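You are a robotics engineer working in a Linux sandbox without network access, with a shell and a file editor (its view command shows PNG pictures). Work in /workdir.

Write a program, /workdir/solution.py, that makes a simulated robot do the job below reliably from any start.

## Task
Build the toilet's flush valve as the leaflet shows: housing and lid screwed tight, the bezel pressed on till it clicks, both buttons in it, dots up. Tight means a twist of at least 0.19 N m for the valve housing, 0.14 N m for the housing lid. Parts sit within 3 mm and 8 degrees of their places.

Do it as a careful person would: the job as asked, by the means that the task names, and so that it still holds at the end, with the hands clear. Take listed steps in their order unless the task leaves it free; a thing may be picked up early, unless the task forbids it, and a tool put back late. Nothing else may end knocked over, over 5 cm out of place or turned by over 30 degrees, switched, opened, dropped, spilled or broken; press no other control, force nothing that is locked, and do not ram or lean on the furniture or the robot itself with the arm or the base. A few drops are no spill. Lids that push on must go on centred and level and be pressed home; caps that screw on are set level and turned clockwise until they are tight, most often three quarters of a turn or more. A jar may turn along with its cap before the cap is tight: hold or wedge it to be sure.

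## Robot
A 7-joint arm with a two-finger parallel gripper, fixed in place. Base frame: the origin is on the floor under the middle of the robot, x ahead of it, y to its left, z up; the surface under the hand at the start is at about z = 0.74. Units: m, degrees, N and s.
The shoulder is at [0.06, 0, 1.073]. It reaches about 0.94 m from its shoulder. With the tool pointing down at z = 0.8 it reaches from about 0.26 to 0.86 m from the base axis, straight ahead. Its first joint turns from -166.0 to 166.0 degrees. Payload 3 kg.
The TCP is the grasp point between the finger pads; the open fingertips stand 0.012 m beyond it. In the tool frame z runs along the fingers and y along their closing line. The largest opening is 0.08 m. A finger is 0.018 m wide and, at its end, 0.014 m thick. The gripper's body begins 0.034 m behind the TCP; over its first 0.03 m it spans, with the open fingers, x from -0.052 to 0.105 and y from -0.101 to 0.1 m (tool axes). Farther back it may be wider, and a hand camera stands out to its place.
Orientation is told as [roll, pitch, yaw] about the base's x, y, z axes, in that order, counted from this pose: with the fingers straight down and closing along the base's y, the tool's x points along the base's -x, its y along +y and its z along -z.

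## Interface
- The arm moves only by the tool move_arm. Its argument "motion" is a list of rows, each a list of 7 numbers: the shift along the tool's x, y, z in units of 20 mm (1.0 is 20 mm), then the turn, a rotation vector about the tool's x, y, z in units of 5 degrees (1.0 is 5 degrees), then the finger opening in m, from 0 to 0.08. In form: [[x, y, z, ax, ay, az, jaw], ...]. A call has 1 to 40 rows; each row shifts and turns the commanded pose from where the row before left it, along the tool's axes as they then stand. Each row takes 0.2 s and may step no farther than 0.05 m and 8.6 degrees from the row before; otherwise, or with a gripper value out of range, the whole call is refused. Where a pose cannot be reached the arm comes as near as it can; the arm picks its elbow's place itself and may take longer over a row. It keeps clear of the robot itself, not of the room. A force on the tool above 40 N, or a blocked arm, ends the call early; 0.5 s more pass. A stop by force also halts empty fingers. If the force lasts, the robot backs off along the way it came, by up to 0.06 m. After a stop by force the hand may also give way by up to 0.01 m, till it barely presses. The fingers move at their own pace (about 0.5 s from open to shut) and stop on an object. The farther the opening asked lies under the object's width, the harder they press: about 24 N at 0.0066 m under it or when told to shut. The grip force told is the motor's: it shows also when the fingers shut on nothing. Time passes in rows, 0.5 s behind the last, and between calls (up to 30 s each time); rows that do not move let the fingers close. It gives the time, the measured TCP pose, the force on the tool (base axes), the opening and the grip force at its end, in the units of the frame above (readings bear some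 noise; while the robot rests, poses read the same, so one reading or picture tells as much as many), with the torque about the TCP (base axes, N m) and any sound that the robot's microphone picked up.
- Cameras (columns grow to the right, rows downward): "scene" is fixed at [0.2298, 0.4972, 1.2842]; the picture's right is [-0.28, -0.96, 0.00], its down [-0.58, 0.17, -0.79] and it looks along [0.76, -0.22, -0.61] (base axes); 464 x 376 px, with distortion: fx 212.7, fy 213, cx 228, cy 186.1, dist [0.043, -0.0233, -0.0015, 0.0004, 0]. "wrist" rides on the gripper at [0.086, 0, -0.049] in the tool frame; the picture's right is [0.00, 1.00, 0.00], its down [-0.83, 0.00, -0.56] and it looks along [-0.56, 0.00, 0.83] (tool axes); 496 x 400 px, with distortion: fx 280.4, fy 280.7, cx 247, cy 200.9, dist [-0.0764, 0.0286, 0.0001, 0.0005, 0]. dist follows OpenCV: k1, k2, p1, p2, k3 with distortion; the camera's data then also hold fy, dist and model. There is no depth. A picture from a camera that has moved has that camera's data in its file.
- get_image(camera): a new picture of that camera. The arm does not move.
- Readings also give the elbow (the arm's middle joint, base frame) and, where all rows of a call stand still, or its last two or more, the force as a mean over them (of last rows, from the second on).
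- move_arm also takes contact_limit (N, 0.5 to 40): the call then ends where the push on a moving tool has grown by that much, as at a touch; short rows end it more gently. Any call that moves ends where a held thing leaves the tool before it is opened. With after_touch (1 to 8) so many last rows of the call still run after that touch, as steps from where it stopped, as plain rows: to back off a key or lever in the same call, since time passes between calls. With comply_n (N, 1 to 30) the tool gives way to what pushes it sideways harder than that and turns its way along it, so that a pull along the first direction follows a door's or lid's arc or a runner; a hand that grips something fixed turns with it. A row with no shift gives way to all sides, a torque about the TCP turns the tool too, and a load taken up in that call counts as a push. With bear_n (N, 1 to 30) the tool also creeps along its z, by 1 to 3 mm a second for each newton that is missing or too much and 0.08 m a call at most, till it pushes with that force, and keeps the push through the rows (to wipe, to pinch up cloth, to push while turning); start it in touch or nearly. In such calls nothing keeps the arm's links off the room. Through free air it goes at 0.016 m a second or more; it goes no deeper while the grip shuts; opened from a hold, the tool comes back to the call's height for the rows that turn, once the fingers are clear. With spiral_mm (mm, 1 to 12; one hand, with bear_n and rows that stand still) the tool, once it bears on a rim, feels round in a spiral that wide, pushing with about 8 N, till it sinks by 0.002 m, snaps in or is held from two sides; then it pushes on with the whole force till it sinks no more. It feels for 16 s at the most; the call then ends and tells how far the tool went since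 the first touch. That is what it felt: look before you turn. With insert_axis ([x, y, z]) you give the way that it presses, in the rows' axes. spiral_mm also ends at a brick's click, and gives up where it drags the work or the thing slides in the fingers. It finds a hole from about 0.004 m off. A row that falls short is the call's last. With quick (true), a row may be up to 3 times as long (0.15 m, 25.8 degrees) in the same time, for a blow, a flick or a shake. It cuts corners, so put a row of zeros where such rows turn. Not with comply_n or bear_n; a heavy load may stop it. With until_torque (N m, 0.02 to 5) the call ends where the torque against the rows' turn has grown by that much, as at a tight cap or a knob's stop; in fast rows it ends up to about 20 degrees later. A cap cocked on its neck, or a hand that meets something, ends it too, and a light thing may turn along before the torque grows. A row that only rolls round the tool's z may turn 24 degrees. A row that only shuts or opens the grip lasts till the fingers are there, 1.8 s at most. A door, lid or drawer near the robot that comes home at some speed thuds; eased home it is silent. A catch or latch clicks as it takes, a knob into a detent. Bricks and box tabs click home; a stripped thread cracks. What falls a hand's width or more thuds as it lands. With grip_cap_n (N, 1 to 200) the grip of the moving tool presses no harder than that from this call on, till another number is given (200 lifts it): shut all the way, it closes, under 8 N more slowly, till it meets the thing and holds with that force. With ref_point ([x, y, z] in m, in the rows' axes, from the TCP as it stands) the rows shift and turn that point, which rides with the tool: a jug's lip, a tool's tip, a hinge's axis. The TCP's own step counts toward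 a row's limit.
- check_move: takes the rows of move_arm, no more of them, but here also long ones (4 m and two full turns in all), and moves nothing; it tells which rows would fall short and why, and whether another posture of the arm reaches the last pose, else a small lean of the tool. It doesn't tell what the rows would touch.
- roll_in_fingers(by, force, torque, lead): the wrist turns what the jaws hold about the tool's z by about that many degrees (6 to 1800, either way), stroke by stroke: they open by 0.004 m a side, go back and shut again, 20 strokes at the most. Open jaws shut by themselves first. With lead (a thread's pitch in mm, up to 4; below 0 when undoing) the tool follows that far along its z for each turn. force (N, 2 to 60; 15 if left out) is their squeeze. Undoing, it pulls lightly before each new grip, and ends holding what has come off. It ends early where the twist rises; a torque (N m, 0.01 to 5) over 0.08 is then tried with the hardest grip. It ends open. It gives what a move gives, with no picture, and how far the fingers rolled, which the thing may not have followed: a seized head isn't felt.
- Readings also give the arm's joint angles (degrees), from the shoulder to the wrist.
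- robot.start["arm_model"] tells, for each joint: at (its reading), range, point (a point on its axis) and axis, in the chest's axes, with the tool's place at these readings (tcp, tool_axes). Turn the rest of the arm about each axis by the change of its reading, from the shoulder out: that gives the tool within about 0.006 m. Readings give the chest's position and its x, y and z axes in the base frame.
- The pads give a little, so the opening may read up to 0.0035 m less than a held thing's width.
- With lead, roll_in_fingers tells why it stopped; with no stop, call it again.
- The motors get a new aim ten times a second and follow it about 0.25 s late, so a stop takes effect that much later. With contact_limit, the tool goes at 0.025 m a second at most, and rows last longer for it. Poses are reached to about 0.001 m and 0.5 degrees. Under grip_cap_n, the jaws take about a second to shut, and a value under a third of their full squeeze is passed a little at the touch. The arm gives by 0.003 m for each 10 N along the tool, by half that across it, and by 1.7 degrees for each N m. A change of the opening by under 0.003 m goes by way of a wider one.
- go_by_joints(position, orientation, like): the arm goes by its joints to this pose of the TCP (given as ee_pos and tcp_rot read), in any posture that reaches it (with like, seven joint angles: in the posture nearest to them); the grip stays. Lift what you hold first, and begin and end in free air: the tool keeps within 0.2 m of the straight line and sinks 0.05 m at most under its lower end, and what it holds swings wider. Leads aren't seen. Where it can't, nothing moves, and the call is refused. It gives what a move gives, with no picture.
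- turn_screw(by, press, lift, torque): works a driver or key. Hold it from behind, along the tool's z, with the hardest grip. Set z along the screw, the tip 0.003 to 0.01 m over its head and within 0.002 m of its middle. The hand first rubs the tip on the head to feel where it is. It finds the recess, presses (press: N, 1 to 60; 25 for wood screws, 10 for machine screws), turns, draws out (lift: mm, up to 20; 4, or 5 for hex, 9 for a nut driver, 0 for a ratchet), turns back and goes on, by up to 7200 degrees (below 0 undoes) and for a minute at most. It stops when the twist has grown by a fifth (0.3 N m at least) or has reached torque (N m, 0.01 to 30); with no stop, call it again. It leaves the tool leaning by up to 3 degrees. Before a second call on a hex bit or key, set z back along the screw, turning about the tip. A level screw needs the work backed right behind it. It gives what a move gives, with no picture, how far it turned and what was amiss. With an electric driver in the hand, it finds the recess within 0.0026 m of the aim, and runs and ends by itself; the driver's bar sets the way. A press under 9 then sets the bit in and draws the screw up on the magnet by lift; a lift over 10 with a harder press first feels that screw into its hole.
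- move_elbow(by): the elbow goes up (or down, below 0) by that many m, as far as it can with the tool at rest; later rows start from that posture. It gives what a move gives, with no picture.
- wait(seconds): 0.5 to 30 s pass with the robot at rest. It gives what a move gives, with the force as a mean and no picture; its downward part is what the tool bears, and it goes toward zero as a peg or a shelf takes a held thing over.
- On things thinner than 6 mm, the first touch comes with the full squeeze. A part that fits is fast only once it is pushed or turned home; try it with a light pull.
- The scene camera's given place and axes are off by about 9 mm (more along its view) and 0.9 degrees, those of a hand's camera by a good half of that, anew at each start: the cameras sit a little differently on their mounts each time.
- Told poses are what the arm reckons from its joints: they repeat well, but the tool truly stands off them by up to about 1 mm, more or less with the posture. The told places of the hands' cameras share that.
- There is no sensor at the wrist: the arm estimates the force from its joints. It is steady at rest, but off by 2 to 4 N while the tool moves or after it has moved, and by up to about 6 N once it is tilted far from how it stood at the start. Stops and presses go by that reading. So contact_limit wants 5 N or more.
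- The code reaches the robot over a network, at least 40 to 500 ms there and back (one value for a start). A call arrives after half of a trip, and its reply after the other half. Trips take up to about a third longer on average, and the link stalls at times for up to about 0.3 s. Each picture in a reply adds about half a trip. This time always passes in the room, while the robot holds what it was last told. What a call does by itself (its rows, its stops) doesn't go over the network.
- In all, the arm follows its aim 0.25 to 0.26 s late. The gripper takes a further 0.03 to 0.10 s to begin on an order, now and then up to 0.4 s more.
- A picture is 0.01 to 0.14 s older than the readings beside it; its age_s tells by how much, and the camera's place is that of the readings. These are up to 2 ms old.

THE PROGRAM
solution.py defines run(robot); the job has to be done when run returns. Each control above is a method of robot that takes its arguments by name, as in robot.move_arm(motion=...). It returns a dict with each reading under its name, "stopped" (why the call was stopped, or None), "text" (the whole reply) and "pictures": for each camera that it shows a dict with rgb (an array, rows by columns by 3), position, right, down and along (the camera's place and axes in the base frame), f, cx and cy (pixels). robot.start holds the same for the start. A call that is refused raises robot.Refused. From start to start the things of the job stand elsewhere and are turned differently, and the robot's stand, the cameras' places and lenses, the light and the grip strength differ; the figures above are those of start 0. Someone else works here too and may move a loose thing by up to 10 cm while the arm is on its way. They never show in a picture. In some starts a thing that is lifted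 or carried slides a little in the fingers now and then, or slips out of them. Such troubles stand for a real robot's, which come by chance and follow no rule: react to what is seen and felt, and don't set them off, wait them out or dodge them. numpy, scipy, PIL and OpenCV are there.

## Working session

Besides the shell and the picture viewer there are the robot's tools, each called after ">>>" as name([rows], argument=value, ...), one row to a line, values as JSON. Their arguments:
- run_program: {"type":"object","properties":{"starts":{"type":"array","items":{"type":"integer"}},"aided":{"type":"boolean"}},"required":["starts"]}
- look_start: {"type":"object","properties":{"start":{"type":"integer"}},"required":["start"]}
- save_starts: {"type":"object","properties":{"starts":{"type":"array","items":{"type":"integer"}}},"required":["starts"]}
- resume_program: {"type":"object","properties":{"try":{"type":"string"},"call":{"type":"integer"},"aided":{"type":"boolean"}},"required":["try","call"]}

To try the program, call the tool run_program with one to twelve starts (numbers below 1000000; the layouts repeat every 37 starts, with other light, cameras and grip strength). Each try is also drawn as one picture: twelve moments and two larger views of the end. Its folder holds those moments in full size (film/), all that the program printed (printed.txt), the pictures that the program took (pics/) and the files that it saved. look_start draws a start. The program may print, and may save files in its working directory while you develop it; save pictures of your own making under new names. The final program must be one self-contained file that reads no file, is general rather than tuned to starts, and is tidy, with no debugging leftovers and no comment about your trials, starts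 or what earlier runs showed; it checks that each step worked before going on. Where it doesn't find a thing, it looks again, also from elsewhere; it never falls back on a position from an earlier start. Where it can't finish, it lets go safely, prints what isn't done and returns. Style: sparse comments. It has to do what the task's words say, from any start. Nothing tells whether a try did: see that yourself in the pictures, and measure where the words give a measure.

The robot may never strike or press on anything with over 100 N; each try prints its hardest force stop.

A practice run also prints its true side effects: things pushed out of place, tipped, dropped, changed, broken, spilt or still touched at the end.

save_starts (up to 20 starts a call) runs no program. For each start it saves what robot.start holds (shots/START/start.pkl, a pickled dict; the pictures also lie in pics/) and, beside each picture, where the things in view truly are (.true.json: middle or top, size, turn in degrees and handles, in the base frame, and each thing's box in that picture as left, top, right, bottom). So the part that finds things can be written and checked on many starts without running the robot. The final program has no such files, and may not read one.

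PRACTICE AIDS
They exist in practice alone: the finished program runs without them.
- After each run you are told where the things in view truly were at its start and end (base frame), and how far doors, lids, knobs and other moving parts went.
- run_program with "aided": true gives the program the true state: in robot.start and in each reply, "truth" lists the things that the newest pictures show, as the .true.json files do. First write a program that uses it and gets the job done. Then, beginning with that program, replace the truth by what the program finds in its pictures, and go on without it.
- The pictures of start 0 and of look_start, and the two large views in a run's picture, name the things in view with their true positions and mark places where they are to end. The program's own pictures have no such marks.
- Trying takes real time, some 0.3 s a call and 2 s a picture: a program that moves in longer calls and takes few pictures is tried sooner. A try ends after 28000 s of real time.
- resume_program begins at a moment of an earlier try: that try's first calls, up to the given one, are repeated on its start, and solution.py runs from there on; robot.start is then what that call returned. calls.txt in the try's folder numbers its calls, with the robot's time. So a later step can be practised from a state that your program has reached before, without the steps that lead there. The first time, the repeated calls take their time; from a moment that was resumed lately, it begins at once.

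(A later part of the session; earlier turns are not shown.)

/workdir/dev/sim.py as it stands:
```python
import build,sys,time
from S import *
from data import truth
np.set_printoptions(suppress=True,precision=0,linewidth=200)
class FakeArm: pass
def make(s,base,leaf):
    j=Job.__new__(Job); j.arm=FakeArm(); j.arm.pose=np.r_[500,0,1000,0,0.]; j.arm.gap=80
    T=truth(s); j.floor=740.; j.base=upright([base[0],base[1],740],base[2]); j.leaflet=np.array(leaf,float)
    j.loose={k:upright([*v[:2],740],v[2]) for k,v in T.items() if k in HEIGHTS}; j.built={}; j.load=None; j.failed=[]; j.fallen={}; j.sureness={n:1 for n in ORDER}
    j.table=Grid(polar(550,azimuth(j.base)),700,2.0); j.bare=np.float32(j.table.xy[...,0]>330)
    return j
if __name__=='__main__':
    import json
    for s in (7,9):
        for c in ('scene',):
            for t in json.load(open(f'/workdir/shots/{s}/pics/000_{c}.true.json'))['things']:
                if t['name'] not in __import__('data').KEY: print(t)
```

```bash
cd /workdir; cat src/h_plan.py src/i_bench.py
```

```text
# Extra room under a long part, which may slide a good way down in the fingers.
SAG = 12


def held_pose(hold, tool):
    """Where a part is that sits in the fingers as hold says, when the tool is at that pose."""
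    return np.r_[tool[:3] + tool_axes(*tool[3:]) @ hold[:3], tool[3], tool[4] + hold[4], hold[5]]


def hold_of(part, tool):
    """How a part sits in the fingers; its pose must be told from the tool's yaw."""
    return np.r_[(part[:3] - tool[:3]) @ tool_axes(*tool[3:]), 0, part[4] - tool[4], part[5]]


def tool_for(hold, place, yaw):
    """The tool pose that stands the held part upright at the place."""
    return np.r_[place - tool_axes(yaw, -hold[4]) @ hold[:3], yaw, -hold[4]]


def hand_depth(tilt):
    """How far over a surface the TCP has to stay for the hand to clear it."""
    corners = np.array([(-9, 12, 2.5), (9, 12, 2.5), (-52, -45, 3.5), (77, -34, 3.5), (97, -50, 3.5), (106, -60, 3.5)])
    return (corners @ (-np.sin(np.radians(tilt)), np.cos(np.radians(tilt)), 1)).max()


def tool_to_rest(name, hold, place, yaw, tilt):
    """The tool pose that has the held part as low over the place as it and the hand allow."""
    part = held_pose(hold, np.r_[0, 0, 0, yaw, tilt])
    return np.r_[place - np.r_[middle_of(name, part)[:2], min(bottom_of(name, part), -hand_depth(tilt))], yaw, tilt]


def release_tilt(name, hold, aim):
    """A cost, and the tool's tilt at which to let a held part go so that it comes to rest tilted by aim."""
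    exact, leeway, rated = wrap(aim - hold[4]), 25 if aim else STEADY[name], [(np.inf, -hold[4])]
    for tilt in np.arange(exact % 3 - 60, 72, 3):
        drop = max(0, hand_depth(tilt) + bottom_of(name, held_pose(hold, np.r_[0, 0, 0, 0, tilt])))
        if abs(tilt - exact) < leeway and drop < 7:
            rated.append((10 * abs(tilt - exact) / leeway + drop + abs(tilt) / 20, tilt))
    return min(rated)


def raised(pose, by):
    return pose + by * np.eye(len(pose))[2]


def yaws(place, wanted=None):
    """The tool's yaws that the wrist allows at a place: a spread, or those that equal the wanted one."""
    low, high = azimuth(place) + YAW_RANGE
    if wanted is None:
        return list(azimuth(place) + np.arange(-100, 195, 5))
    return [yaw for yaw in [low + (wanted - low) % 360] if yaw < high]


def arm_points(tool):
    """Flange, wrist and raised elbow, and the wrist's axis, which points to the arm's left."""
    way = tool_axes(*tool[3:])[:, 2]
    flange = tool[:3] - WRIST_BACK * way
    inward = back = unit(SHOULDER - flange)
    for _ in range(3):
        aside = unit(back - (back @ way) * way)
        aside *= np.sign(aside @ inward)
        wrist = flange + WRIST_ASIDE * aside
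        span, out = np.linalg.norm(wrist - SHOULDER), unit(wrist - SHOULDER)
        ahead = min((UPPER_ARM ** 2 - FOREARM ** 2 + span ** 2) / (2 * span), UPPER_ARM)
        rise, up = np.sqrt(max(UPPER_ARM ** 2 - ahead ** 2, 0)), unit(UP - out[2] * out)
        back = unit((ahead - span + ELBOW_CRANK * rise) * out + (rise + ELBOW_CRANK * (span - ahead)) * up)
    return flange, wrist, SHOULDER + ahead * out + rise * up, np.cross(way, aside)


def spare_reach(tool):
    """How far the arm is from its full stretch; below zero also where the wrist would end or flip over."""
    (_, wrist, elbow, left), axes = arm_points(tool), tool_axes(*tool[3:])
    span, rough = np.linalg.norm(wrist - SHOULDER), tool[3] - azimuth(tool)
    roll = rough + wrap(heading(left @ axes) - 90 - rough)
    bend = axes[:, 2] @ np.cross(unit(elbow - wrist), towards(azimuth(wrist) + 90))
    if not YAW_RANGE[0] - 4 < roll < YAW_RANGE[1] + 4:
        return -1.0
    spare = min(UPPER_ARM + FOREARM - 3 - span, span - 215)
    if abs(tool[4]) > 16 and bend < 0.3:
        return min(spare, 1.0 if abs(tool[4]) < 34 and bend > 0 else -1.0)
    return spare


def clearance(tool, gap, points, floor, load=None):
    """The least distance from the hand, the arm and a held (name, hold) to the points, and from the arm to the table."""
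    axes = tool_axes(*tool[3:])
    local = (points - tool[:3]) @ axes
    local[:, 1] = np.abs(local[:, 1])
    boxes = [((-20, 0, -160), (20, 102, -34)), ((-28, 0, -160), (28, 55, -60)), ((-52, 0, -88), (0, 17, -43)),
             ((0, 0, -100), (106, 15, -34)), ((-10, gap / 2, -9), (10, gap / 2 + 17, 12)),
             ((-11, gap / 2, -36), (11, gap / 2 + 32, -9))]
    distances = [np.linalg.norm(local - np.clip(local, *box), axis=1).min() for box in boxes]
    flange, wrist, elbow, left = arm_points(tool)
    for start, end, radius in ((tool[:3] - 135 * axes[:, 2], flange - 45 * axes[:, 2], 58), (flange, wrist, 60),
                               (wrist, elbow, 70), (wrist + 85 * left, 0.6 * wrist + 0.4 * elbow + 50 * left, 62)):
        share = np.clip((points - start) @ (end - start) / np.sum((end - start) ** 2), 0, 1)
        distances += [np.linalg.norm(points - start - np.outer(share, end - start), axis=1).min() - radius,
                      min(start[2], end[2]) - radius - floor]
    if load:
        distances.append(distance_to(load[0], held_pose(load[1], tool), points, SAG * (load[0] in LONG)))
    return min(distances)


def lowest(tool, load=None):
    """The height of the lowest point of the hand and a held (name, hold)."""
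    return min(tool[2] - hand_depth(tool[4]), bottom_of(load[0], held_pose(load[1], tool)) if load else np.inf)


def poses_along(corners):
    for start, end in zip(corners, corners[1:]):
        steps = int(max(np.linalg.norm(end[:3] - start[:3]) / 15, np.abs(end[3:] - start[3:]).max() / 7)) + 1
        yield from np.linspace(start, end, steps + 1)[1:]


def routes(start, goal, floor):
    """Ways from one tool pose to another, the low and short ones first."""
    def at(pose, z):
        return np.r_[pose[:2], z, pose[3:]]

    way, top = goal[:2] - start[:2], max(start[2], goal[2])
    for low in np.arange(start[2], goal[2] - 30, 30):
        for before in (80, 120, 160):
            foot = np.r_[goal[:2] - before * unit(way), low, goal[3:]]
            if np.linalg.norm(way) > before:
                yield [at(start, low), foot, at(foot, goal[2]), goal]
    for z in np.arange(top, max(top + 1, floor + 330), 30):
        first, last = at(start, z), at(goal, z)
        hub = np.r_[polar(540, azimuth(first + last - SHOULDER[[0, 1, 2, 0, 0]]))[:2], z]
        yield [first, last, goal]
        yield [first, np.r_[hub, start[3:]], np.r_[hub, goal[3:]], last, goal]


def shortened(path, passable):
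    """The corners after the first that the path cannot do without."""
    if len(path) < 2:
        return []
    k = next(k for k in range(len(path) - 1, 0, -1) if k == 1 or passable([path[0], path[k]]))
    return [path[k]] + shortened(path[k:], passable)


def detour(start, goal, passable):
    """A route found by growing trees of random steps from both of its ends, or None."""
    chance, trees = np.random.default_rng(0), ([[start]], [[goal]])
    for k in range(400):
        grown, other = trees[k % 2], trees[1 - k % 2]
        path = grown[chance.integers(len(grown))]
        step = path[-1] + chance.normal(size=5) * (60, 60, 45, 30, 12)
        if -35 < step[4] < 55 and passable([path[-1], step]):
            grown.append(path + [step])
            nearest = min(other, key=lambda branch: np.linalg.norm((branch[-1] - step) * (1, 1, 1, 2, 4)))
            if passable([step, nearest[-1]]):
                route = grown[-1] + nearest[::-1]
                return shortened(route[::-1] if k % 2 else route, passable)
    return None


# Heights of each part's foot over the table: where it meets the valve, where it is let go, where it ends.
HEIGHTS = dict(washer=(85, 41, 30), tube=(85, 38, 38), blue=(126, 66, 43), green=(126, 76, 73),
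               housing=(126, 26, 20), lid=(126, 106.8, 100), bezel=(134, 121, 121), small=(155, 139, 139),
               large=(165, 139, 139))
ORDER = list(HEIGHTS)


class Bench:
    """Knows where things are, looks for them and moves the arm among them."""

    def __init__(self, robot):
        self.robot, self.arm = robot, Arm(robot)
        self.floor, self.wood, self.base, self.leaflet = TABLE, None, None, None
        self.table, self.bare = None, None
        self.loose, self.built, self.load = {}, {}, None
        self.sureness, self.doubts = {}, []

    def seat(self, name):
        bezel = self.built.get("bezel") if name in BUTTONS else None
        place, spin = (self.base[:3], self.base[5] - 90) if bezel is None else (bezel[:3], bezel[5])
        if name in BUTTONS:
            place = place + BUTTONS[name][0] * towards(spin)
        return upright(np.r_[place[:2], self.floor + HEIGHTS[name][2]], spin)

    def on_valve(self, pose):
        return np.linalg.norm(pose[:2] - self.base[:2]) < 28

    def around(self, *but):
        return [("base", self.base)] + [entry for entry in self.built.items() if entry[0] not in but]

    def overview(self, middle):
        near = [viewpoint(polar(500, middle + aside), 380, middle + 2 * aside, 20) for aside in (38, 0, -38)]
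        far = [viewpoint(polar(750, middle + aside), 380, middle + aside, 12) for aside in (-30, 0, 30)]
        beyond = [viewpoint(polar(770, middle + aside), 380, middle + aside + 180, 25) for aside in (30, 0, -30)]
        return near + far + beyond

    def outskirts(self, middle):
        return [viewpoint(polar(radius, middle + aside), 370, middle + aside + yaw, 22)
                for radius, yaw, asides in ((430, 0, (-75, -50, -20, 20, 50, 75)), (660, 90, (60, 35, 12, -12, -35, -60)))
                for aside in asides]

    def tour(self, poses):
        views = []
        for pose in poses:
            if self.leaflet is None:
                self.arm.move(pose)
            elif not self.travel(pose):
                continue
            views.append(self.arm.look())
        return views

    def base_in(self, views):
        score, xy = max((found for view in views for found in base_candidates(view)), key=first_of)
        return np.r_[xy, self.floor] if score > 0.28 else None

    def survey(self):
        arm, pictures = self.arm, self.robot.start["pictures"]
        base = self.base_in([View(pictures["scene"]), View(pictures["wrist"], gap=arm.gap)])
        arm.look()
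        arm.move(np.r_[arm.pose[:2], max(arm.pose[2], TABLE + 290), arm.pose[3:]])
        middle = azimuth(arm.pose if base is None else base)
        views = self.tour(self.overview(middle))
        base = self.base_in(views)
        if base is None:
            views += self.tour(self.outskirts(middle))
            base = self.base_in(views)
        if base is None:
            raise Trouble("the base plate is not to be seen")
        arm.move(viewpoint(base, 380, azimuth(base) + 175, 20))
        close = self.tour([viewpoint(base + 15 * UP, distance, azimuth(base) + yaw, tilt)
                           for distance, yaw, tilt in ((280, 175, 10), (240, 90, 15), (220, 0, 0), (240, -90, 15))])
        views += close
        self.floor = base[2] = calibrate(views, base) or TABLE
        self.wood = np.median(np.concatenate([view.tones[wood_mask(view) > 0] for view in views]), axis=0)
        self.base, match = fit(["base"], upright(base), close, (14, 14, 0, 0, 0, 0), search=(0, 1))
        if match < 0.3:
            raise Trouble("the base plate is not seen clearly")
        self.base = max((fit(["base", "plate"], upright(self.base[:3], spin), close, (1, 1, 0, 0, 0, 6), search=(5,))
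                         for spin in azimuth(base) + np.arange(-84, 90, 12)), key=second_of)[0]
        self.leaflet = locate_leaflet(views, self.wood, base)
        if self.leaflet is None:
            self.leaflet = np.r_[(base + 170 * towards(self.base[5]))[:2], self.base[5]]
        self.table = Grid(polar(550, azimuth(base)), 700, 2.0)
        self.bare = seen_as("wood", views, self.wood, self.table, self.floor)[0].max(0)
        self.notice(LOOKS, views, self.table)

    def in_field(self, xy):
        """Which places are in reach and not under the leaflet."""
        back, aside = np.moveaxis((xy - self.leaflet[:2]) @ turn("z", self.leaflet[2])[:2, :2], -1, 0)
        radius = np.linalg.norm(xy - SHOULDER[:2], axis=-1)
        return ((back < 0) | (np.abs(aside) > LEAFLET_WIDTH / 2)) & (radius > 210) & (radius < 950)

    def standing(self):
        return [name for name, pose in self.loose.items() if not is_tipped(pose) and pose[2] < self.floor + 3]

    def notice(self, names, views, grid):
        """Notes where the views show the named parts standing, and returns those that they show."""
        field, found = self.in_field(grid.xy) & ~grid.within(self.base, 70), {}
        for name in names:
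            allowed = field & grid.within(self.loose[name], 130) if name in self.loose else field
            pose = locate(name, views, self.wood, grid, self.floor, allowed)
            if pose is not None:
                found[name] = pose
        for name in [name for name in found if name in self.loose]:
            others = [pose for other, pose in {**self.loose, **found}.items() if other != name]
            moved, *apart = (np.linalg.norm(pose[:2] - found[name][:2]) for pose in [self.loose[name]] + others)
            if moved > 8 and min(apart, default=np.inf) < 30:
                del found[name]
        self.loose.update(found)
        return found

    def leads(self, name, views, grid):
        """Places at which the views show something like the part; the washer's red tells it even on other things."""
        known = self.clouds() + [placed(lug.skin(), self.base) for lug in SHAPES["plate"][1:]]
        known = self.clouds(*SHAPES) if name == "washer" else known
        places = traces(name, views, self.wood, grid, self.floor, known, placed(SKIN["plate"], self.base))
        return [place for place in places
                if self.in_field(place[:2]) and self.bare[self.table.within(place, 110)].mean() > 0.3]

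    def levels(self, name, place):
        """The place at each of the heights on which a part there may lie or lean, the lowest first."""
        if place[2] > self.floor + 1:
            return [np.r_[place[:2], self.seat(name)[2]], place]
        reach, (x, y, _) = max(RADIUS[name], HEIGHT[name] / 2) + 5, (place - self.base[:3]) @ part_axes(self.base)
        tops = [PLATE] * int(max(abs(x), abs(y)) < 65 + reach)
        if name == "washer":
            tops += [HEIGHTS[name][2]] * int(np.hypot(x, y) < 55)
            tops += [HEIGHT[other] for other, pose in self.loose.items()
                     if np.linalg.norm(pose[:2] - place[:2]) < RADIUS[other] + reach]
        return [place] + [place + top * UP for top in tops]

    def make_out(self, name, place, views):
        """How well, and in which pose, the part fits what the views show at the place."""
        if len(views) < 2:
            return 0.0, None
        for view in views:
            discount(view, ["base", "plate"], self.base, self.built.items())
        others = self.around() + list(self.loose.items())
        return fit_fallen(name, self.levels(name, place), views, self.wood, others)

    def study(self, name, place, earlier=()):
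        """Looks at a place from all sides; if the part is there, notes how it lies."""
        self.loose.pop(name, None)
        first, views = azimuth(place) - 90, []
        for yaw in sorted(first + np.arange(0, 360, 90), reverse=bool(self.arm.pose[3] > first + 135)):
            for distance, tilt in ((240, -5), (290, 0), (330, 15)):
                if self.travel(viewpoint(place + 15 * UP, distance, yaw, tilt)):
                    views.append(self.arm.look())
                    break
        views += nearest_views(earlier, place, max(0, 3 - len(views)))
        leads = self.leads(name, views, Grid(place, 120, 1.0)) if views and place[2] < self.floor + 1 else []
        leads = [lead for lead in leads if np.linalg.norm(lead - place) < 70][:1]
        match, pose = max((self.make_out(name, spot, views) for spot in leads + [place]), key=first_of)
        if match > (0.15 if leads else 0.24):
            self.loose[name], self.sureness[name] = pose, match
        elif leads and match > 0.08:
            self.doubts.append((match, pose))
        return name in self.loose

    def inspect(self, name):
        """Looks at the valve from two sides; returns the part's pose if it is on it, else None."""
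        seat, views = self.seat(name), []
        first = np.clip(self.arm.pose[3], *(azimuth(seat) + YAW_RANGE))
        for yaw in (first, first + (100 if first < azimuth(seat) + 45 else -100)):
            views += self.tour([np.r_[seat[:2], self.over(name), yaw, 0]])
        others, oriented = self.around(name), name in ORIENTED
        for height in np.arange(seat[2], self.floor + HEIGHTS[name][0] + 5, 20):
            pose, match = fit([name], np.r_[seat[:2], height, seat[3:]], views, (1.5, 1.5, 12, 0, 0, 8 * oriented),
                              others, (2, 5)[:1 + oriented])
            if name in BUTTONS:
                dots = mark_evidence(name, pose, views, [colours(view, self.wood) for view in views], others)
                match = match + 0.1 if dots > 0.1 else 0
            if match > 0.29:
                return pose
        return None

    def over(self, name):
        """A height at which the hand is clear of the valve with that part on it."""
        return self.floor + max(HEIGHTS[name][0], HEIGHTS[name][2] + HEIGHT[name]) + 35

    def search(self, name, near):
        """Looks for a part: about where it was, on the valve, over the table, then farther out."""
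        self.loose.pop(name, None)
        self.doubts.clear()
        spot = polar(np.clip(np.linalg.norm(near[:2] - SHOULDER[:2]), 420, 760), azimuth(near))
        close = [viewpoint(spot, 380, azimuth(spot) + yaw, 22) for yaw in (0, 90, 180)]
        for poses in (close, self.overview(azimuth(self.base)), self.outskirts(azimuth(self.base))):
            views = self.tour(poses)
            if not views:
                continue
            self.notice(self.standing(), views, self.table)
            places = self.leads(name, views, self.table)[:4]
            if name in self.notice([name], views, self.table):
                seen = self.loose.pop(name)[:3]
                places = [seen] + [place for place in places if np.linalg.norm(place - seen) > 20]
            rated = [self.make_out(name, place, nearest_views(views, place, 3)) for place in places]
            for match, pose in sorted(rated, key=first_of, reverse=True):
                if match > (0 if name == "washer" else 0.12):
                    if self.study(name, np.r_[middle_of(name, pose)[:2], self.floor], views):
                        return
            if poses is close and set(self.built) == set(ORDER[:ORDER.index(name)]):
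                pose = self.inspect(name)
                if pose is not None:
                    self.loose[name] = pose
                    return
        if name in BUTTONS and "bezel" in self.built and self.study(name, placed(34 * UP, self.built["bezel"])):
            return
        if not self.doubts:
            raise Lost(f"the {name} is not to be found")
        self.sureness[name], self.loose[name] = max(self.doubts, key=first_of)

    def clouds(self, *but):
        """Points on the leaflet, the valve and the parts, thing by thing."""
        aside, up = np.mgrid[-1:1:36j, 0:LEAFLET_HEIGHT:22j].reshape(2, -1)
        face = np.c_[up * np.tan(np.radians(LEAFLET_LEAN)) - 5, aside * (LEAFLET_WIDTH / 2 + 5), up]
        prop = np.c_[LEAFLET_DEPTH - face[:, 0] / 2, face[:, 1:]][::2]
        things = {"base": self.base, **self.loose, **self.built}
        return ([placed(np.r_[face, prop], upright(np.r_[self.leaflet[:2], self.floor], self.leaflet[2]))]
                + [placed(SKIN[name], pose) for name, pose in things.items() if name not in but])

    def plate_points(self):
        """Points a little under the surface of the plate and its lugs, so that the fingers may come close."""
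        return placed(np.r_[lifted(np.mgrid[-65:66:6.5, -65:66:6.5].reshape(2, -1).T, PLATE - 4.5),
                            lifted(np.mgrid[-12:13:6, -85:86:6.8].reshape(2, -1).T, 3)], self.base)

    def obstacles(self, *but):
        return np.concatenate([self.plate_points()] + self.clouds(*but))

    def way_to(self, goal):
        """A route that keeps clear of each thing known, or at least as clear as its ends are; else None."""
        arm, groups = self.arm, {}

        def room(pose, points):
            return clearance(pose, arm.gap, points, self.floor, self.load)

        def passable(corners):
            return all(spare_reach(pose) > reach and lowest(pose, self.load) > level
                       and all(room(pose, points) > margin for margin, points in groups.items())
                       for pose in poses_along(corners))

        if room(goal, self.obstacles()) <= 0 or spare_reach(goal) <= 0:
            return None
        for points in [self.plate_points()] + self.clouds():
            margin = min(15, room(arm.pose, points) - 1, room(goal, points) - 1)
            groups[margin] = np.r_[groups.get(margin, points[:0]), points]
        reach = min(0, spare_reach(arm.pose) - 1)
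        level = min(self.floor + 10, lowest(arm.pose, self.load) - 1, lowest(goal, self.load) - 1)
        plain = (route for route in routes(arm.pose, goal, self.floor) if passable([arm.pose] + route))
        return next(plain, None) or detour(arm.pose, goal, passable)

    def travel(self, goal):
        """Moves to a pose; tells whether the tool got there."""
        for _ in range(2):
            if self.arm.is_twisted():
                self.arm.untwist()
            route = self.way_to(goal)
            if route and self.arm.move(*route, speed=150 if self.load else 220):
                self.arm.raise_elbow()
                return True
            if route and "force" in (self.arm.reply["stopped"] or ""):
                self.arm.move(raised(self.arm.pose, 80), speed=60)
            elif not self.arm.is_twisted():
                break
        return False
```

```bash
cd /workdir; cat src/j_job.py
```

```text
# How far over its foot each standing part is gripped, and how wide it is there.
GRIP_HEIGHT = dict(washer=14.5, tube=73, blue=29, green=19, housing=80, lid=14.5, bezel=31, small=29, large=29)
WIDTH = dict(washer=43, tube=21, blue=43, green=39, housing=56, lid=59, bezel=54, small=37, large=42.2)
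HOVER, SHOVE = 65, 70

# A square grasp has the pads flat on the part, so that it can be turned and fitted; any other only moves it.
# rest is how the part is to lie once put down: yaw from the tool's, tilt and spin.
Grasp = namedtuple("Grasp", "cost tool jaw square rest")


class Handler(Bench):
    """Picks parts up, carries them, and stands them on the table."""

    def __init__(self, robot):
        super().__init__(robot)
        self.grasp, self.fallen, self.failed = None, {}, []

    def fitting_yaws(self, name, hold):
        """The yaws at which the hand has room to fit a part that it holds so, the best first."""
        seat, points, rated = self.seat(name), self.obstacles(name, "base", *self.built), []
        for yaw in yaws(seat, seat[5] - hold[5] if name in ORIENTED else None):
            tool = tool_for(hold, np.r_[seat[:2], self.floor + HEIGHTS[name][1]], yaw)
            room = clearance(tool, WIDTH[name] + 16, points, self.floor)
            if room > 5 and spare_reach(tool) > 0:
                rated.append((abs(yaw - self.arm.pose[3]) / 10 - min(room, 30), yaw))
        return [yaw for _, yaw in sorted(rated)]

    def ground(self, name):
        """The height of what a loose part rests on, or of the bezel's rim if it sits within that."""
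        part, rim = self.loose[name], self.floor + HEIGHTS["small"][0] - 1.5
        return max(bottom_of(name, part), rim if name in BUTTONS and self.on_valve(part) else 0)

    def at_least(self, name, point, yaw, tilt):
        """The tool pose at a point of a loose part, or as little over it as the ground allows."""
        z = max(point[2], self.ground(name) + hand_depth(abs(tilt)), self.floor + hand_depth(tilt))
        return np.r_[point[:2], z, yaw, tilt]

    def standing_grasps(self, name, any_way):
        part = self.loose[name]
        waist = placed(np.r_[BUTTONS[name][1] if name in BUTTONS else 0, 0, GRIP_HEIGHT[name]], part)
        options = [(abs(yaw - azimuth(part) - 30) / 25, yaw) for yaw in yaws(part)]
        if name in BUTTONS:
            options = [(0, yaw) for half in (0, 180) for yaw in yaws(part, part[5] + half)]
        for (cost, yaw), tilt in product(options, (0, -15, -25, -32, -40, 15, 25, 30, 35, 40, 45, 50) if any_way else (0,)):
            for short in (0, 5) if tilt > 25 and name != "washer" else (0,):
                tool = self.at_least(name, waist - short * towards(azimuth(part)), yaw, tilt)
                yield Grasp(cost + abs(tilt) / 5 + short, tool, WIDTH[name] + 16, True, (0, 0, part[5] - yaw))

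    def righting_grasps(self, name):
        """Grasps that stand a lying part up, or lay down one that is on its head."""
        part = self.loose[name]
        height = TIPPED[name].get(abs(nearest_rest(name, part)), GRIP_HEIGHT[name])
        waist = placed(np.r_[BUTTONS[name][1] if name in BUTTONS else 0, 0, height], part)
        options = [yaw for half in (0, 180) for yaw in yaws(part, part[3] + half)]
        inverted = nearest_rest(name, part) == 180
        for yaw in yaws(part)[::4] if inverted and name not in BUTTONS else options:
            for tilt, aim in product((-32, -25, -15, 0, 15, 25, 35, 45, 52), (90, -90) if inverted else (0,)):
                tool = self.at_least(name, waist, yaw, tilt)
                hold = hold_of(told_from(yaw, name, part), tool)
                cost = release_tilt(name, hold, aim)[0] + abs(tilt) / 20
                if cost < np.inf:
                    yield Grasp(cost, tool, WIDTH[name] + 16, True, (0, aim, hold[5]))

    def rough_grasps(self, name):
        part = self.loose[name]
        skin, shifts = placed(SKIN[name], part), (0, 30, -20) if name in LONG else (0,)
        for shift, askew in product(shifts, range(0, 360, 10)) if name in BUTTONS or is_tipped(part) else ():
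            waist, quarter = placed((HEIGHT[name] / 2 + shift) * UP, part), 90 * round(askew / 90)
            for yaw in yaws(part, part[3] + part[5] - askew):
                along, across, _ = np.abs((skin - waist) @ turn("z", yaw)).T
                jaw = 2 * across[along < 16].max() + 14
                for tilt, lift in product((0, -15, -25, -33, -40, 15, 30, 45) if jaw < OPEN + 4 else (), (0, 6, 12)):
                    tool = raised(self.at_least(name, waist, yaw, tilt), lift)
                    cost = 12 + 40 * is_tipped(part) + abs(askew - quarter) / 2.5 + abs(shift / 10) + abs(tilt / 5) + lift
                    if tool[2] - 12 < waist[2] + 2:
                        yield Grasp(cost, tool, min(jaw, OPEN), False, (quarter, nearest_rest(name, part), 0))

    def beside(self, name, ignoring=None):
        """The obstacles to a grasp of the part; the fingers may come nearer to what it rests on."""
        points = self.obstacles(name, ignoring)
        points[points[:, 2] < self.ground(name) + 3, 2] -= 5
        return points

    def can_fit(self, name, tool):
        hold = hold_of(told_from(tool[3], name, self.loose[name]), tool)
        return all(self.fitting_yaws(name, np.r_[hold[:5], hold[5] + off]) for off in (-3, 3))

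    def best_grasp(self, name, any_way, ignoring=None, rough=True):
        """With any_way, the handiest grasp of all; without, the handiest that is fit for taking the part to the valve."""
        part, points, best = self.loose[name], self.beside(name, ignoring), None
        grasps = list(self.rough_grasps(name)) if any_way and rough else []
        if not is_tipped(part):
            grasps += self.standing_grasps(name, any_way)
        elif any_way:
            grasps += self.righting_grasps(name)
        for grasp in sorted(grasps, key=lambda grasp: grasp.cost):
            tool, limit = grasp.tool, best.cost if best else np.inf
            reach = min(spare_reach(tool), spare_reach(raised(tool, HOVER)))
            cost = grasp.cost + max(0, 12 - reach) + 25 * sum(np.abs(tool - other).max() < 12 for other in self.failed)
            if reach < (0 if any_way else 6) or cost >= limit:
                continue
            room = min(clearance(raised(tool, by), grasp.jaw, points, self.floor) for by in (0, HOVER / 2, HOVER))
            cost += max(0, 20 - room)
            if cost < limit and (room > 3 if any_way else room > 5 and self.can_fit(name, tool)):
                best = grasp._replace(cost=cost)
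        return best

    def grasp_when_due(self, name):
        """The grasp for taking a part to the valve, once the parts before it are fitted."""
        built, self.built = self.built, {other: self.seat(other) for other in ORDER[:ORDER.index(name)]}
        grasp, self.built = self.best_grasp(name, False), built
        return grasp

    def see_again(self, name):
        """Takes a picture from over a part and notes where it and its neighbours are; tells if it shows."""
        view, before, standing = self.arm.look(), self.loose[name], self.standing()
        if name in self.notice(standing, [view], Grid(before, 130, 2.0)):
            return True
        slack = (3, 3, 0, 2 * is_tipped(before), 0, 0)
        self.loose[name], match = fit([name], before, [view], slack, self.around(), pivot=HEIGHT[name] / 2)
        if name not in standing:
            return match > 0.1
        grid = Grid(before, 60, 2.0)
        looks = likeness(name, [view], self.wood, grid, self.floor)[grid.within(before, 6)].max()
        return match > 0.3 or match * looks > 0.06

    def pick(self, name, any_way=False):
        """Lifts a part; returns False if it has no grasp of the kind asked for."""
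        arm = self.arm
        for _ in range(6):
            if name not in self.loose:
                self.search(name, self.base)
            grasp, before = self.best_grasp(name, any_way), self.loose[name]
            if grasp is None:
                return False
            arm.grip(grasp.jaw)
            if not self.travel(raised(grasp.tool, HOVER)):
                self.failed.append(grasp.tool)
                continue
            if not self.see_again(name):
                self.failed.append(grasp.tool)
                self.search(name, before)
                continue
            now = self.loose[name]
            turned = wrap(now[3] + now[5] - before[3] - before[5]) * (name in BUTTONS or is_tipped(now))
            tool = grasp.tool + np.r_[middle_of(name, now) - middle_of(name, before), turned, 0]
            room = clearance(tool, arm.gap, self.beside(name), self.floor)
            if np.abs(tool - grasp.tool).max() > 10 or room < 2:
                continue
            arm.move(raised(tool, HOVER - 10))
            self.failed.append(grasp.tool)
            if arm.move(tool, contact_limit=12) and self.close_on(name, grasp):
                free = self.floor + HEIGHTS[name][0] + 10 - bottom_of(name, now) if self.on_valve(now) else 0
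                self.carry(raised(arm.pose, max(free, 18 + SAG * (name in LONG))), speed=60)
                self.failed.pop()
                return True
            arm.grip(grasp.jaw)
            arm.move(raised(arm.pose, HOVER))
            if self.on_valve(now) and not is_tipped(now):
                continue
            if not self.study(name, np.r_[middle_of(name, now)[:2], self.floor]):
                self.search(name, now)
        raise Trouble(f"the {name} could not be gripped")

    def close_on(self, name, grasp):
        arm, square, spin = self.arm, grasp.square, 4 * (name in ORIENTED and not is_tipped(self.loose[name]))
        seen = told_from(arm.pose[3], name, self.loose[name])
        if square:
            part, scan = seen, (0, 1, 5)[:2 + (spin > 0)]
            seen, match = fit([name], part, [arm.look()], (4, 4, 0, 0, 0, spin), search=scan)
            if match > 0.15:
                arm.move(arm.pose + np.r_[seen[:3] - part[:3], 0, 0], contact_limit=12)
            elif not is_tipped(part):
                return False
        arm.grip(0)
        if not (WIDTH[name] - 6 < arm.gap < WIDTH[name] + 2 if square else arm.gap > 3):
            return False
        view = arm.look()
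        seen = told_from(arm.pose[3], name, seen)
        if square:
            seen = max((fit([name], seen, [view], (2, 2, 0.5, 0, 0, spin), search=scan) for scan in ((), (0, 1))),
                       key=second_of)[0]
        self.load, self.grasp = (name, hold_of(seen, arm.pose)), grasp
        del self.loose[name]
        return True

    def check_hold(self):
        if "left the tool" in (self.arm.reply["stopped"] or ""):
            self.arm.stay(3)
        if self.arm.gap < 3:
            name, self.load = self.load[0], None
            self.fallen[name] = self.arm.pose
            raise Trouble(f"the {name} slipped out")

    def carry(self, *poses, **options):
        self.arm.move(*poses, **options)
        self.check_hold()

    def bring(self, goal):
        arrived = self.travel(goal)
        self.check_hold()
        return arrived

    def look_at_hold(self):
        """Takes a picture and notes how the held part now sits in the fingers."""
        view = self.arm.look()
        self.check_hold()
        name, hold = self.load
        expected, spin = held_pose(hold, self.arm.pose), 6 * (name == "bezel")
        pivot = (self.arm.pose[:3] - expected[:3]) @ part_axes(expected)[:, 2]

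        def slid(down, scan):
            return fit([name], raised(expected, -down), [view], (3, 1, 4, 0, 8, spin), (), scan, pivot)

        seen, match = fit([name], expected, [view], (0.3, 0.3, 0.1, 0, 0.1, spin), pivot=pivot)
        far = np.arange(8, HEIGHT[name] - pivot + 14, 6) if match < 0.2 or name in LONG else ()
        moved, better = max([slid(0, ())] + [slid(down, (0, 2, 4)) for down in (2, *far)], key=second_of)
        self.grasp = self.grasp._replace(square=max(match, better) > 0.14)
        seen = moved if self.grasp.square and better > 1.2 * match + 0.03 else np.r_[expected[:5], seen[5]]
        self.load = name, hold_of(seen, self.arm.pose)
        return view, seen

    def let_go(self, rise):
        self.arm.grip(self.arm.gap + 14)
        self.load = None
        self.arm.move(raised(self.arm.pose, rise), speed=100)

    def free_spots(self, start):
        """Bare places of the table within easy reach, the nearest to start and the base first."""
        grid = self.table
        free = (grid.ring_mean(self.bare, 0, 70) > 0.9) & grid.within(SHOULDER, 700) & ~grid.within(SHOULDER, 400)
        free &= ~grid.within(self.base, 160)
        spots, points = lifted(grid.xy[::14, ::14][free[::14, ::14]], self.floor), self.obstacles()
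        reach = np.where(points[:, 2] > self.floor + 40, 125, 70)
        cost = [np.linalg.norm(spot - start[:3]) + np.linalg.norm(spot - self.base[:3]) / 2
                + 10 * max(0, (reach - np.linalg.norm(points[:, :2] - spot[:2], axis=1)).max()) for spot in spots]
        return spots[np.argsort(cost)]

    def resting_pose(self, spot, tool):
        yaw, tilt, spin = self.grasp.rest
        return resting(self.load[0], spot, tool[3] + yaw, tilt, spin)

    def places_to_rest(self):
        """Spots and tool poses for putting the held part down, if possible where it can well be taken again."""
        arm, (name, hold), points = self.arm, self.load, self.obstacles()
        cost, tilt = release_tilt(name, hold, self.grasp.rest[1])
        tilt = tilt if self.grasp.square and cost < np.inf else arm.pose[4]
        spots, tried = self.free_spots(arm.pose), 0
        for spot in (spots[k * k // 6 + k] for k in range(40) if k * k // 6 + k < len(spots)):
            same = arm.pose[3] + azimuth(spot) - azimuth(arm.pose)
            for yaw in sorted(yaws(spot)[::4], key=lambda yaw: abs(yaw - same)):
                tool = tool_to_rest(name, hold, spot, yaw, tilt)
                if spare_reach(tool) > 10 and clearance(tool, OPEN, points, self.floor, self.load) > 15:
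                    self.loose[name], tried = self.resting_pose(spot, tool), tried + 1
                    tipped = is_tipped(self.loose[name])
                    again = self.best_grasp(name, True, rough=False) if tipped else self.grasp_when_due(name)
                    del self.loose[name]
                    if again and again.cost < 12 + tried / 8 or tried > 160:
                        yield spot, tool
                        break

    def set_down(self):
        """Puts the held part on a free spot, as upright as the grasp allows."""
        name = self.load[0]
        for spot, tool in islice(self.places_to_rest(), 0, 18, 3):
            if self.bring(raised(tool, 20 if self.grasp.square else 35)):
                break
        else:
            raise Trouble(f"there is no room to put the {name} down")
        if self.grasp.square:
            self.look_at_hold()
            cost, tilt = release_tilt(name, self.load[1], self.grasp.rest[1])
            tilt = np.clip(tilt, tool[4] - 8, tool[4] + 8) if cost < np.inf else tool[4]
            tool = tool_to_rest(name, self.load[1], spot, tool[3], tilt)
        self.carry(raised(tool, 15 if self.grasp.square else 30), raised(tool, -1), contact_limit=7)
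        pose = self.resting_pose(spot, tool)
        self.let_go(HOVER)
        if self.grasp.square and not is_tipped(pose):
            self.loose[name] = pose
        elif not self.study(name, spot):
            self.fallen[name] = spot

    def ways_out(self, name):
        """Costs and directions of sliding a part along the table, away from what hems it in."""
        part, points = self.loose[name], self.beside(name)
        tall = points[points[:, 2] > self.floor + 40]
        for way in map(towards, range(0, 360, 20)):
            gaps = [distance_to(name, part + np.r_[by * way, 0, 0, 0], points) for by in range(0, SHOVE + 1, 10)]
            end = middle_of(name, part) + SHOVE * way
            before, after = (abs(np.linalg.norm(point[:2] - SHOULDER[:2]) - 610) for point in (part, end))
            if min(gaps) > min(gaps[0], 0) - 2 and after < max(230, before - 20):
                room = min(np.linalg.norm(tall[:, :2] - end[:2], axis=1).min(), 140)
                yield -room / 3 - 20 * self.bare[self.table.within(end, 80)].mean(), way

    def strokes(self, name):
        """First and last poses of strokes with which the shut fingers can shove a part, the handiest first."""
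        part, points = self.loose[name], self.beside(name)
        skin, middle, options = placed(SKIN[name], part), middle_of(name, part), []
        for (cost, way), yaw, tilt in product(self.ways_out(name), yaws(part)[::3], (0, -15, -25, -35, 20, 35)):
            along, across, _ = ((skin - middle) @ turn("z", heading(way))).T
            low, top = self.at_least(name, middle - 99 * UP, yaw, tilt)[2], skin[:, 2].max()
            for share, z in product((0, 0.6, -0.6), (low, low + 5, top - 8, top + 5)):
                met = (skin[:, 2] > z - 9) & (np.abs(across - share * across.max()) < 10)
                if z >= low and met.any():
                    xy = middle + (along[met].min() - 12) * way + share * across.max() * np.cross(UP, way)
                    options.append((cost + abs(tilt) / 5 + 15 * abs(share) + (z - low) / 6,
                                    np.r_[xy[:2], z, yaw, tilt], np.r_[way, 0, 0]))
        for _, first, way in sorted(options, key=first_of):
            if spare_reach(first) < 0 or clearance(first, 0, points, self.floor) < 2:
                continue
            for _ in range(5):
                first = first - 5 * way * (clearance(first, 0, skin, self.floor) < 2)
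            down, on = (list(poses_along([first, end])) for end in (raised(first, HOVER), first + SHOVE * way))
            if (clearance(first + 8 * way, np.inf, skin, self.floor) > 2
                    and all(clearance(pose, 0, skin, self.floor) > 1 for pose in [first] + down)
                    and all(spare_reach(pose) > 0 and clearance(pose, 0, points, self.floor) > 2
                            for pose in [first] + down + on)):
                yield first, on[-1]

    def shove(self, name):
        """Pushes a part that the fingers cannot get around into the open; tells whether there was a way."""
        arm = self.arm
        for first, last in islice(self.strokes(name), 4):
            arm.grip(0)
            if self.travel(raised(first, HOVER)):
                if arm.move(first, contact_limit=8):
                    arm.move(last, contact_limit=10)
                end = middle_of(name, self.loose.pop(name)) + (arm.pose - first)[:3]
                arm.move(raised(arm.pose, HOVER), speed=100)
                arm.grip(OPEN)
                if not self.study(name, np.r_[end[:2], self.floor]):
                    self.search(name, end)
                return True
        return False

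    def is_awkward(self, name):
        """Whether a part leans by the plate in a way that neither the pictures nor the fingers have mastered."""
        part = self.loose[name]
        place = np.r_[middle_of(name, part)[:2], self.floor]
        missed = any(np.linalg.norm(tool[:2] - place[:2]) < 25 for tool in self.failed)
        return is_tipped(part) and len(self.levels(name, place)) > 1 and (missed or self.sureness[name] < 0.2)

    def fetch(self, name):
        """Takes a part with the fingers straight down, first moving it or what is in its way."""
        stuck = False
        for attempt in range(12):
            if self.pick(name):
                return
            if attempt % 3 < 2 and self.is_awkward(name) and self.shove(name):
                continue
            blocking = (other for other in list(self.loose) if other != name and self.best_grasp(name, True, other))
            if self.pick(name, any_way=True) or any(self.pick(other, any_way=True) for other in blocking):
                self.tidy_up()
            elif not self.shove(name):
                if stuck:
                    break
                stuck = True
                self.search(name, self.loose[name])
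        raise Lost(f"the {name} is out of reach")

    def tidy_up(self):
        """Puts down what the hand holds, and finds what has fallen."""
        if self.load:
            self.set_down()
        for name in list(self.fallen):
            self.arm.grip(OPEN)
            self.search(name, self.fallen.pop(name))
```

```bash
cd /workdir; cat src/k_run.py; cat dev/build.py; cat dev/kin.py | head -80
```

```text
THREADED = ("housing", "lid")
PITCH, RUNNING_GRIP, TIGHTENING_GRIP, TIGHT = 4.0, 13, 22, 0.3


class Job(Handler):
    """Fits the parts, one after the other."""

    def clear_the_way(self, name):
        """Moves the later parts that the hand could not take straight to the valve when their turn comes."""
        for later in ORDER[ORDER.index(name) + 1:]:
            if later in self.loose and not self.grasp_when_due(later) and self.pick(later, any_way=True):
                self.tidy_up()

    def line_up(self, name):
        """Holds the part just over its place, by what the pictures show of both."""
        arm, seat = self.arm, self.seat(name)
        place = np.r_[seat[:2], self.floor + HEIGHTS[name][0] + 10]
        choices = self.fitting_yaws(name, self.load[1])
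        if not choices or not self.bring(raised(tool_for(self.load[1], place, choices[0]), 12 + SAG * (name in LONG))):
            raise Trouble(f"there is no room to fit the {name}")
        yaw, mark = choices[0], "bezel" if name in BUTTONS else "base"
        for _ in range(4):
            view, seen = self.look_at_hold()
            if not self.grasp.square or abs(self.load[1][4]) > 14:
                raise Trouble(f"the {name} sits askew in the fingers")
            known = dict(self.around())[mark]
            found, match = fit([mark], known, [view], (1, 1, 0, 0, 0, 0), self.around(mark)[1:] + [(name, seen)])
            if match > 0.2:
                place[:2] = seat[:2] + found[:2] - known[:2]
            if name in ORIENTED:
                yaw += wrap(seat[5] - self.load[1][5] - yaw)
            goal = tool_for(self.load[1], place, yaw)
            settled = np.linalg.norm(goal[:3] - arm.pose[:3]) < 0.6 and np.abs(goal[3:] - arm.pose[3:]).max() < 1
            self.carry(goal, speed=50)
            if settled:
                break

    def foot(self):
        return held_pose(self.load[1], self.arm.pose)[2] - self.floor

    def insert(self, name):
        """Lowers the held part onto the valve as far as the hand goes with it."""
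        arm, release = self.arm, HEIGHTS[name][1]
        rests = name not in ("washer", "blue", "green")
        for aside in (0, 0, 0.8, -0.8):
            self.line_up(name)
            top = arm.pose + np.r_[aside * towards(arm.pose[3]), 0, 0]
            arm.heard.clear()
            self.carry(top, raised(top, release - 3 * rests - self.foot()), speed=40, contact_limit=12)
            if name == "bezel" and not arm.heard:
                self.carry(raised(arm.pose, release - 7 - self.foot()), speed=20, contact_limit=25)
            if self.foot() < release + 2 and (name != "bezel" or arm.heard):
                return
            self.carry(top, speed=50)
        raise Trouble(f"the {name} does not go on")

    def screw(self, name, height):
        """Turns a part clockwise, stroke by stroke, till the pads slip on it under a measured grip."""
        arm, home = self.arm, self.floor + HEIGHTS[name][2] + GRIP_HEIGHT[name]

        def twist(by, **options):
            arm.move(np.r_[arm.pose[:2], max(arm.pose[2] - PITCH * by / 360, home), arm.pose[3] - by, 0], **options)
            return arm.twist()

        for _ in range(7):
            arm.grip(WIDTH[name] + 12)
            arm.look()
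            arm.move(*(np.r_[self.base[:2], height, yaw, 0] for yaw in (arm.pose[3], azimuth(self.base) + 185)))
            arm.grip(0, cap=RUNNING_GRIP)
            twist(210, until_torque=0.3)
            arm.grip(0, cap=TIGHTENING_GRIP)
            twists = [twist(6) for _ in range(4)]
            while 0.15 < np.mean(twists[-4:]) < TIGHT and len(twists) < 13:
                twists.append(twist(6))
            height = arm.pose[2]
            if np.mean(twists[-4:]) >= TIGHT:
                return True
        return False

    def is_seated(self, name, pose):
        off = pose - self.seat(name)
        return not is_tipped(pose) and np.abs(off[:3]).max() < 2.5 and (name not in ORIENTED or abs(wrap(off[5])) < 6)

    def put_on(self, name):
        """Takes a part to the valve and makes it fast there; tells whether that worked."""
        self.clear_the_way(name)
        pose = self.loose.get(name)
        there = pose is not None and self.on_valve(pose) and not is_tipped(pose)
        there = there and pose[2] < self.floor + HEIGHTS[name][1] + 2.5
        if there and name in THREADED:
            self.arm.grip(WIDTH[name] + 12)
            if not self.travel(np.r_[self.base[:2], self.over(name), azimuth(self.base) + 185, 0]):
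                raise Trouble(f"there is no room to turn the {name}")
        elif not there or name == "bezel" or not self.is_seated(name, pose):
            self.fetch(name)
            self.insert(name)
            pose, self.load = held_pose(self.load[1], self.arm.pose), None
        fast = name not in THREADED or self.screw(name, pose[2] + GRIP_HEIGHT[name])
        self.let_go(max(0, self.over(name) - self.arm.pose[2]))
        self.loose[name] = self.seat(name)
        pose = self.inspect(name)
        if pose is None:
            self.fallen[name] = self.base
        elif fast and self.is_seated(name, pose):
            self.built[name] = pose if name == "bezel" else self.seat(name)
            del self.loose[name]
        else:
            self.loose[name] = pose
        return name in self.built

    def add(self, name):
        """Fits a part, starting afresh when it falls or does not end up in its place."""
        for _ in range(8):
            try:
                self.tidy_up()
                if self.put_on(name):
                    return
                reason = f"the {name} does not sit fast in its place"
            except Lost:
                raise
            except Trouble as trouble:
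                reason = str(trouble)
        raise Trouble(reason)

    def withdraw(self):
        """Puts down what the hand still holds and takes the hand up out of the way."""
        if self.load:
            with suppress(Trouble):
                self.set_down()
        if self.load:
            self.arm.move(np.r_[self.arm.pose[:2], self.floor + 10, self.arm.pose[3:]], contact_limit=7)
            self.let_go(HOVER)
        if self.table is not None:
            self.travel(np.r_[polar(450, azimuth(self.base))[:2], self.floor + 330, azimuth(self.base), 0])


def run(robot):
    job = Job(robot)
    try:
        job.survey()
        for name in ORDER:
            job.add(name)
        print("The valve is built.")
    except (Trouble, robot.Refused) as trouble:
        print(f"Stopped: {trouble}. Not fitted: {', '.join(name for name in ORDER if name not in job.built)}.")
    job.withdraw()
import glob,sys
def text(extra=()):
    return ''.join(open(f).read() for f in sorted(glob.glob('/workdir/src/[a-z]_*.py')))+''.join(open('/workdir/dev/'+e).read() for e in extra)
open('/workdir/dev/S.py','w').write(text())
if __name__=='__main__': open('/workdir/solution.py','w').write(text(sys.argv[1:]))
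# kinematic whole-job check: perfect perception, planner as is
from sim import *
import pickle
from scipy.spatial import cKDTree
L=pickle.load(open('layouts.pkl','rb'))
class KArm:
    def __init__(s,j): s.pose=np.r_[500,0,1030,0,0.]; s.gap=s.jaw=80; s.j=j; s.reply={'stopped':None}
    def is_twisted(s): return False
    def raise_elbow(s): pass
    def move(s,*p,**k): s.pose=np.array(p[-1],float); return True
    def grip(s,o,cap=200): s.gap=s.jaw=min(o,80)
class K(Job):
    moved=None; drop=None
    def see_again(s,name):
        if s.moved==name:
            s.moved=None; p=s.loose[name].copy(); tree=cKDTree(s.obstacles(name)[:,:2])
            for _ in range(200):
                q=p[:2]+s.rng.uniform(40,100)*towards(s.rng.uniform(0,360))[:2]
                if tree.query(q)[0]>RADIUS[name]+10 and s.in_field(q) and np.linalg.norm(q-SHOULDER[:2])<880: s.loose[name][:2]=q; s.note.append(f'moved {name}{q}'); break
        return True
    def close_on(s,name,grasp):
        seen=told_from(s.arm.pose[3],name,s.loose.pop(name)); s.load,s.grasp=(name,hold_of(seen,s.arm.pose)),grasp; s.arm.gap=WIDTH[name] if grasp.square else grasp.jaw-14
        s.room=min(s.room,clearance(s.arm.pose,grasp.jaw,s.obstacles(),740)); return True
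    def look_at_hold(s): return None,held_pose(s.load[1],s.arm.pose)
    def study(s,name,place,earlier=()): s.loose[name]=s.last; return True
    def resting_pose(s,spot,tool): s.last=super().resting_pose(spot,tool); return s.last
    def set_down(s): s.note.append(s.load[0]+('' if s.grasp.square else '(r)')+f'{s.grasp.tool[4]:.0f}'); super().set_down()
    def insert(s,name):
        seat=s.seat(name); place=np.r_[seat[:2],740+HEIGHTS[name][0]+10]; ch=s.fitting_yaws(name,s.load[1])
        if not ch or not s.bring(raised(tool_for(s.load[1],place,ch[0]),12+SAG*(name in LONG))): raise Trouble('no room to fit '+name)
        if s.drop==name:
            s.drop=None; s.load=None; tree=cKDTree(s.obstacles()); s.arm.pose[2]+=30
            while True:
                p=s.base[:3]+s.rng.uniform(55,200)*towards(s.rng.uniform(0,360)); tilt=s.rng.choice([0]+list(TIPPED[name]))
                if np.abs((p-s.base[:3])@part_axes(s.base)).max()<65: p=p+PLATE*UP
                pose=resting(name,p,s.rng.uniform(0,360),tilt)
                if tree.query(placed(SKIN[name],pose))[0].min()>4 and s.in_field(p[:2]): break
            s.loose[name]=pose; s.note.append(f'drop {name}{(p-s.base[:3])}{pose[3:5]}'); raise Trouble('slip')
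        s.arm.pose=tool_for(s.load[1],seat[:3],ch[0])
    def screw(s,*a): return True
    def inspect(s,name): return s.seat(name)
def go(s,seed,mode):
    j=make(s,*L[s]); j.__class__=K; j.arm=KArm(j); j.rng=np.random.default_rng([s,seed]); j.note=[]; j.room=99; t=time.time()
    if 'j' in mode:
        for name in ORDER: j.moved=name; j.see_again(name); j.loose[name][5]=j.rng.uniform(0,360)
        j.note=[]
    if 'm' in mode: j.moved=str(j.rng.choice(ORDER))
    if 'd' in mode: j.drop=str(j.rng.choice(ORDER[1:]))
    try:
        for name in ORDER: j.add(name)
        r='ok'
    except Trouble as e: r=f'FAIL {e} {j.loose.get(name)} base{j.base[:2]} leaf{j.leaflet}'
    print(s,seed,r,*j.note,f'room{j.room:.0f}',f'{time.time()-t:.0f}s',flush=True); return j
if __name__=='__main__':
    mode=sys.argv[1]
    for seed in range(int(sys.argv[2]),int(sys.argv[3])):
        for s in range(37): go(s,seed,mode)
```

```bash
cd /workdir/dev; python3 build.py x_log.py; export OMP_NUM_THREADS=1; (timeout 500 python3 kin.py - 0 1 > /tmp/k0.txt 2>&1 &) ; timeout 520 python3 kin.py jmd 0 1 > /tmp/k1.txt 2>&1; sleep 1; grep -c " ok" /tmp/k0.txt /tmp/k1.txt; wc -l /tmp/k0.txt /tmp/k1.txt; grep -h -v " ok" /tmp/k0.txt /tmp/k1.txt | cut -c1-250; awk '{print $NF}' /tmp/k1.txt | tr '\n' ' '
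```

```text
/tmp/k0.txt:37
/tmp/k1.txt:37
  37 /tmp/k0.txt
  37 /tmp/k1.txt
  74 total
14s 13s 12s 15s 12s 14s 12s 18s 12s 15s 9s 15s 13s 16s 8s 14s 20s 23s 10s 16s 11s 12s 10s 12s 13s 15s 11s 11s 12s 15s 18s 20s 14s 13s 15s 17s 17s 
```

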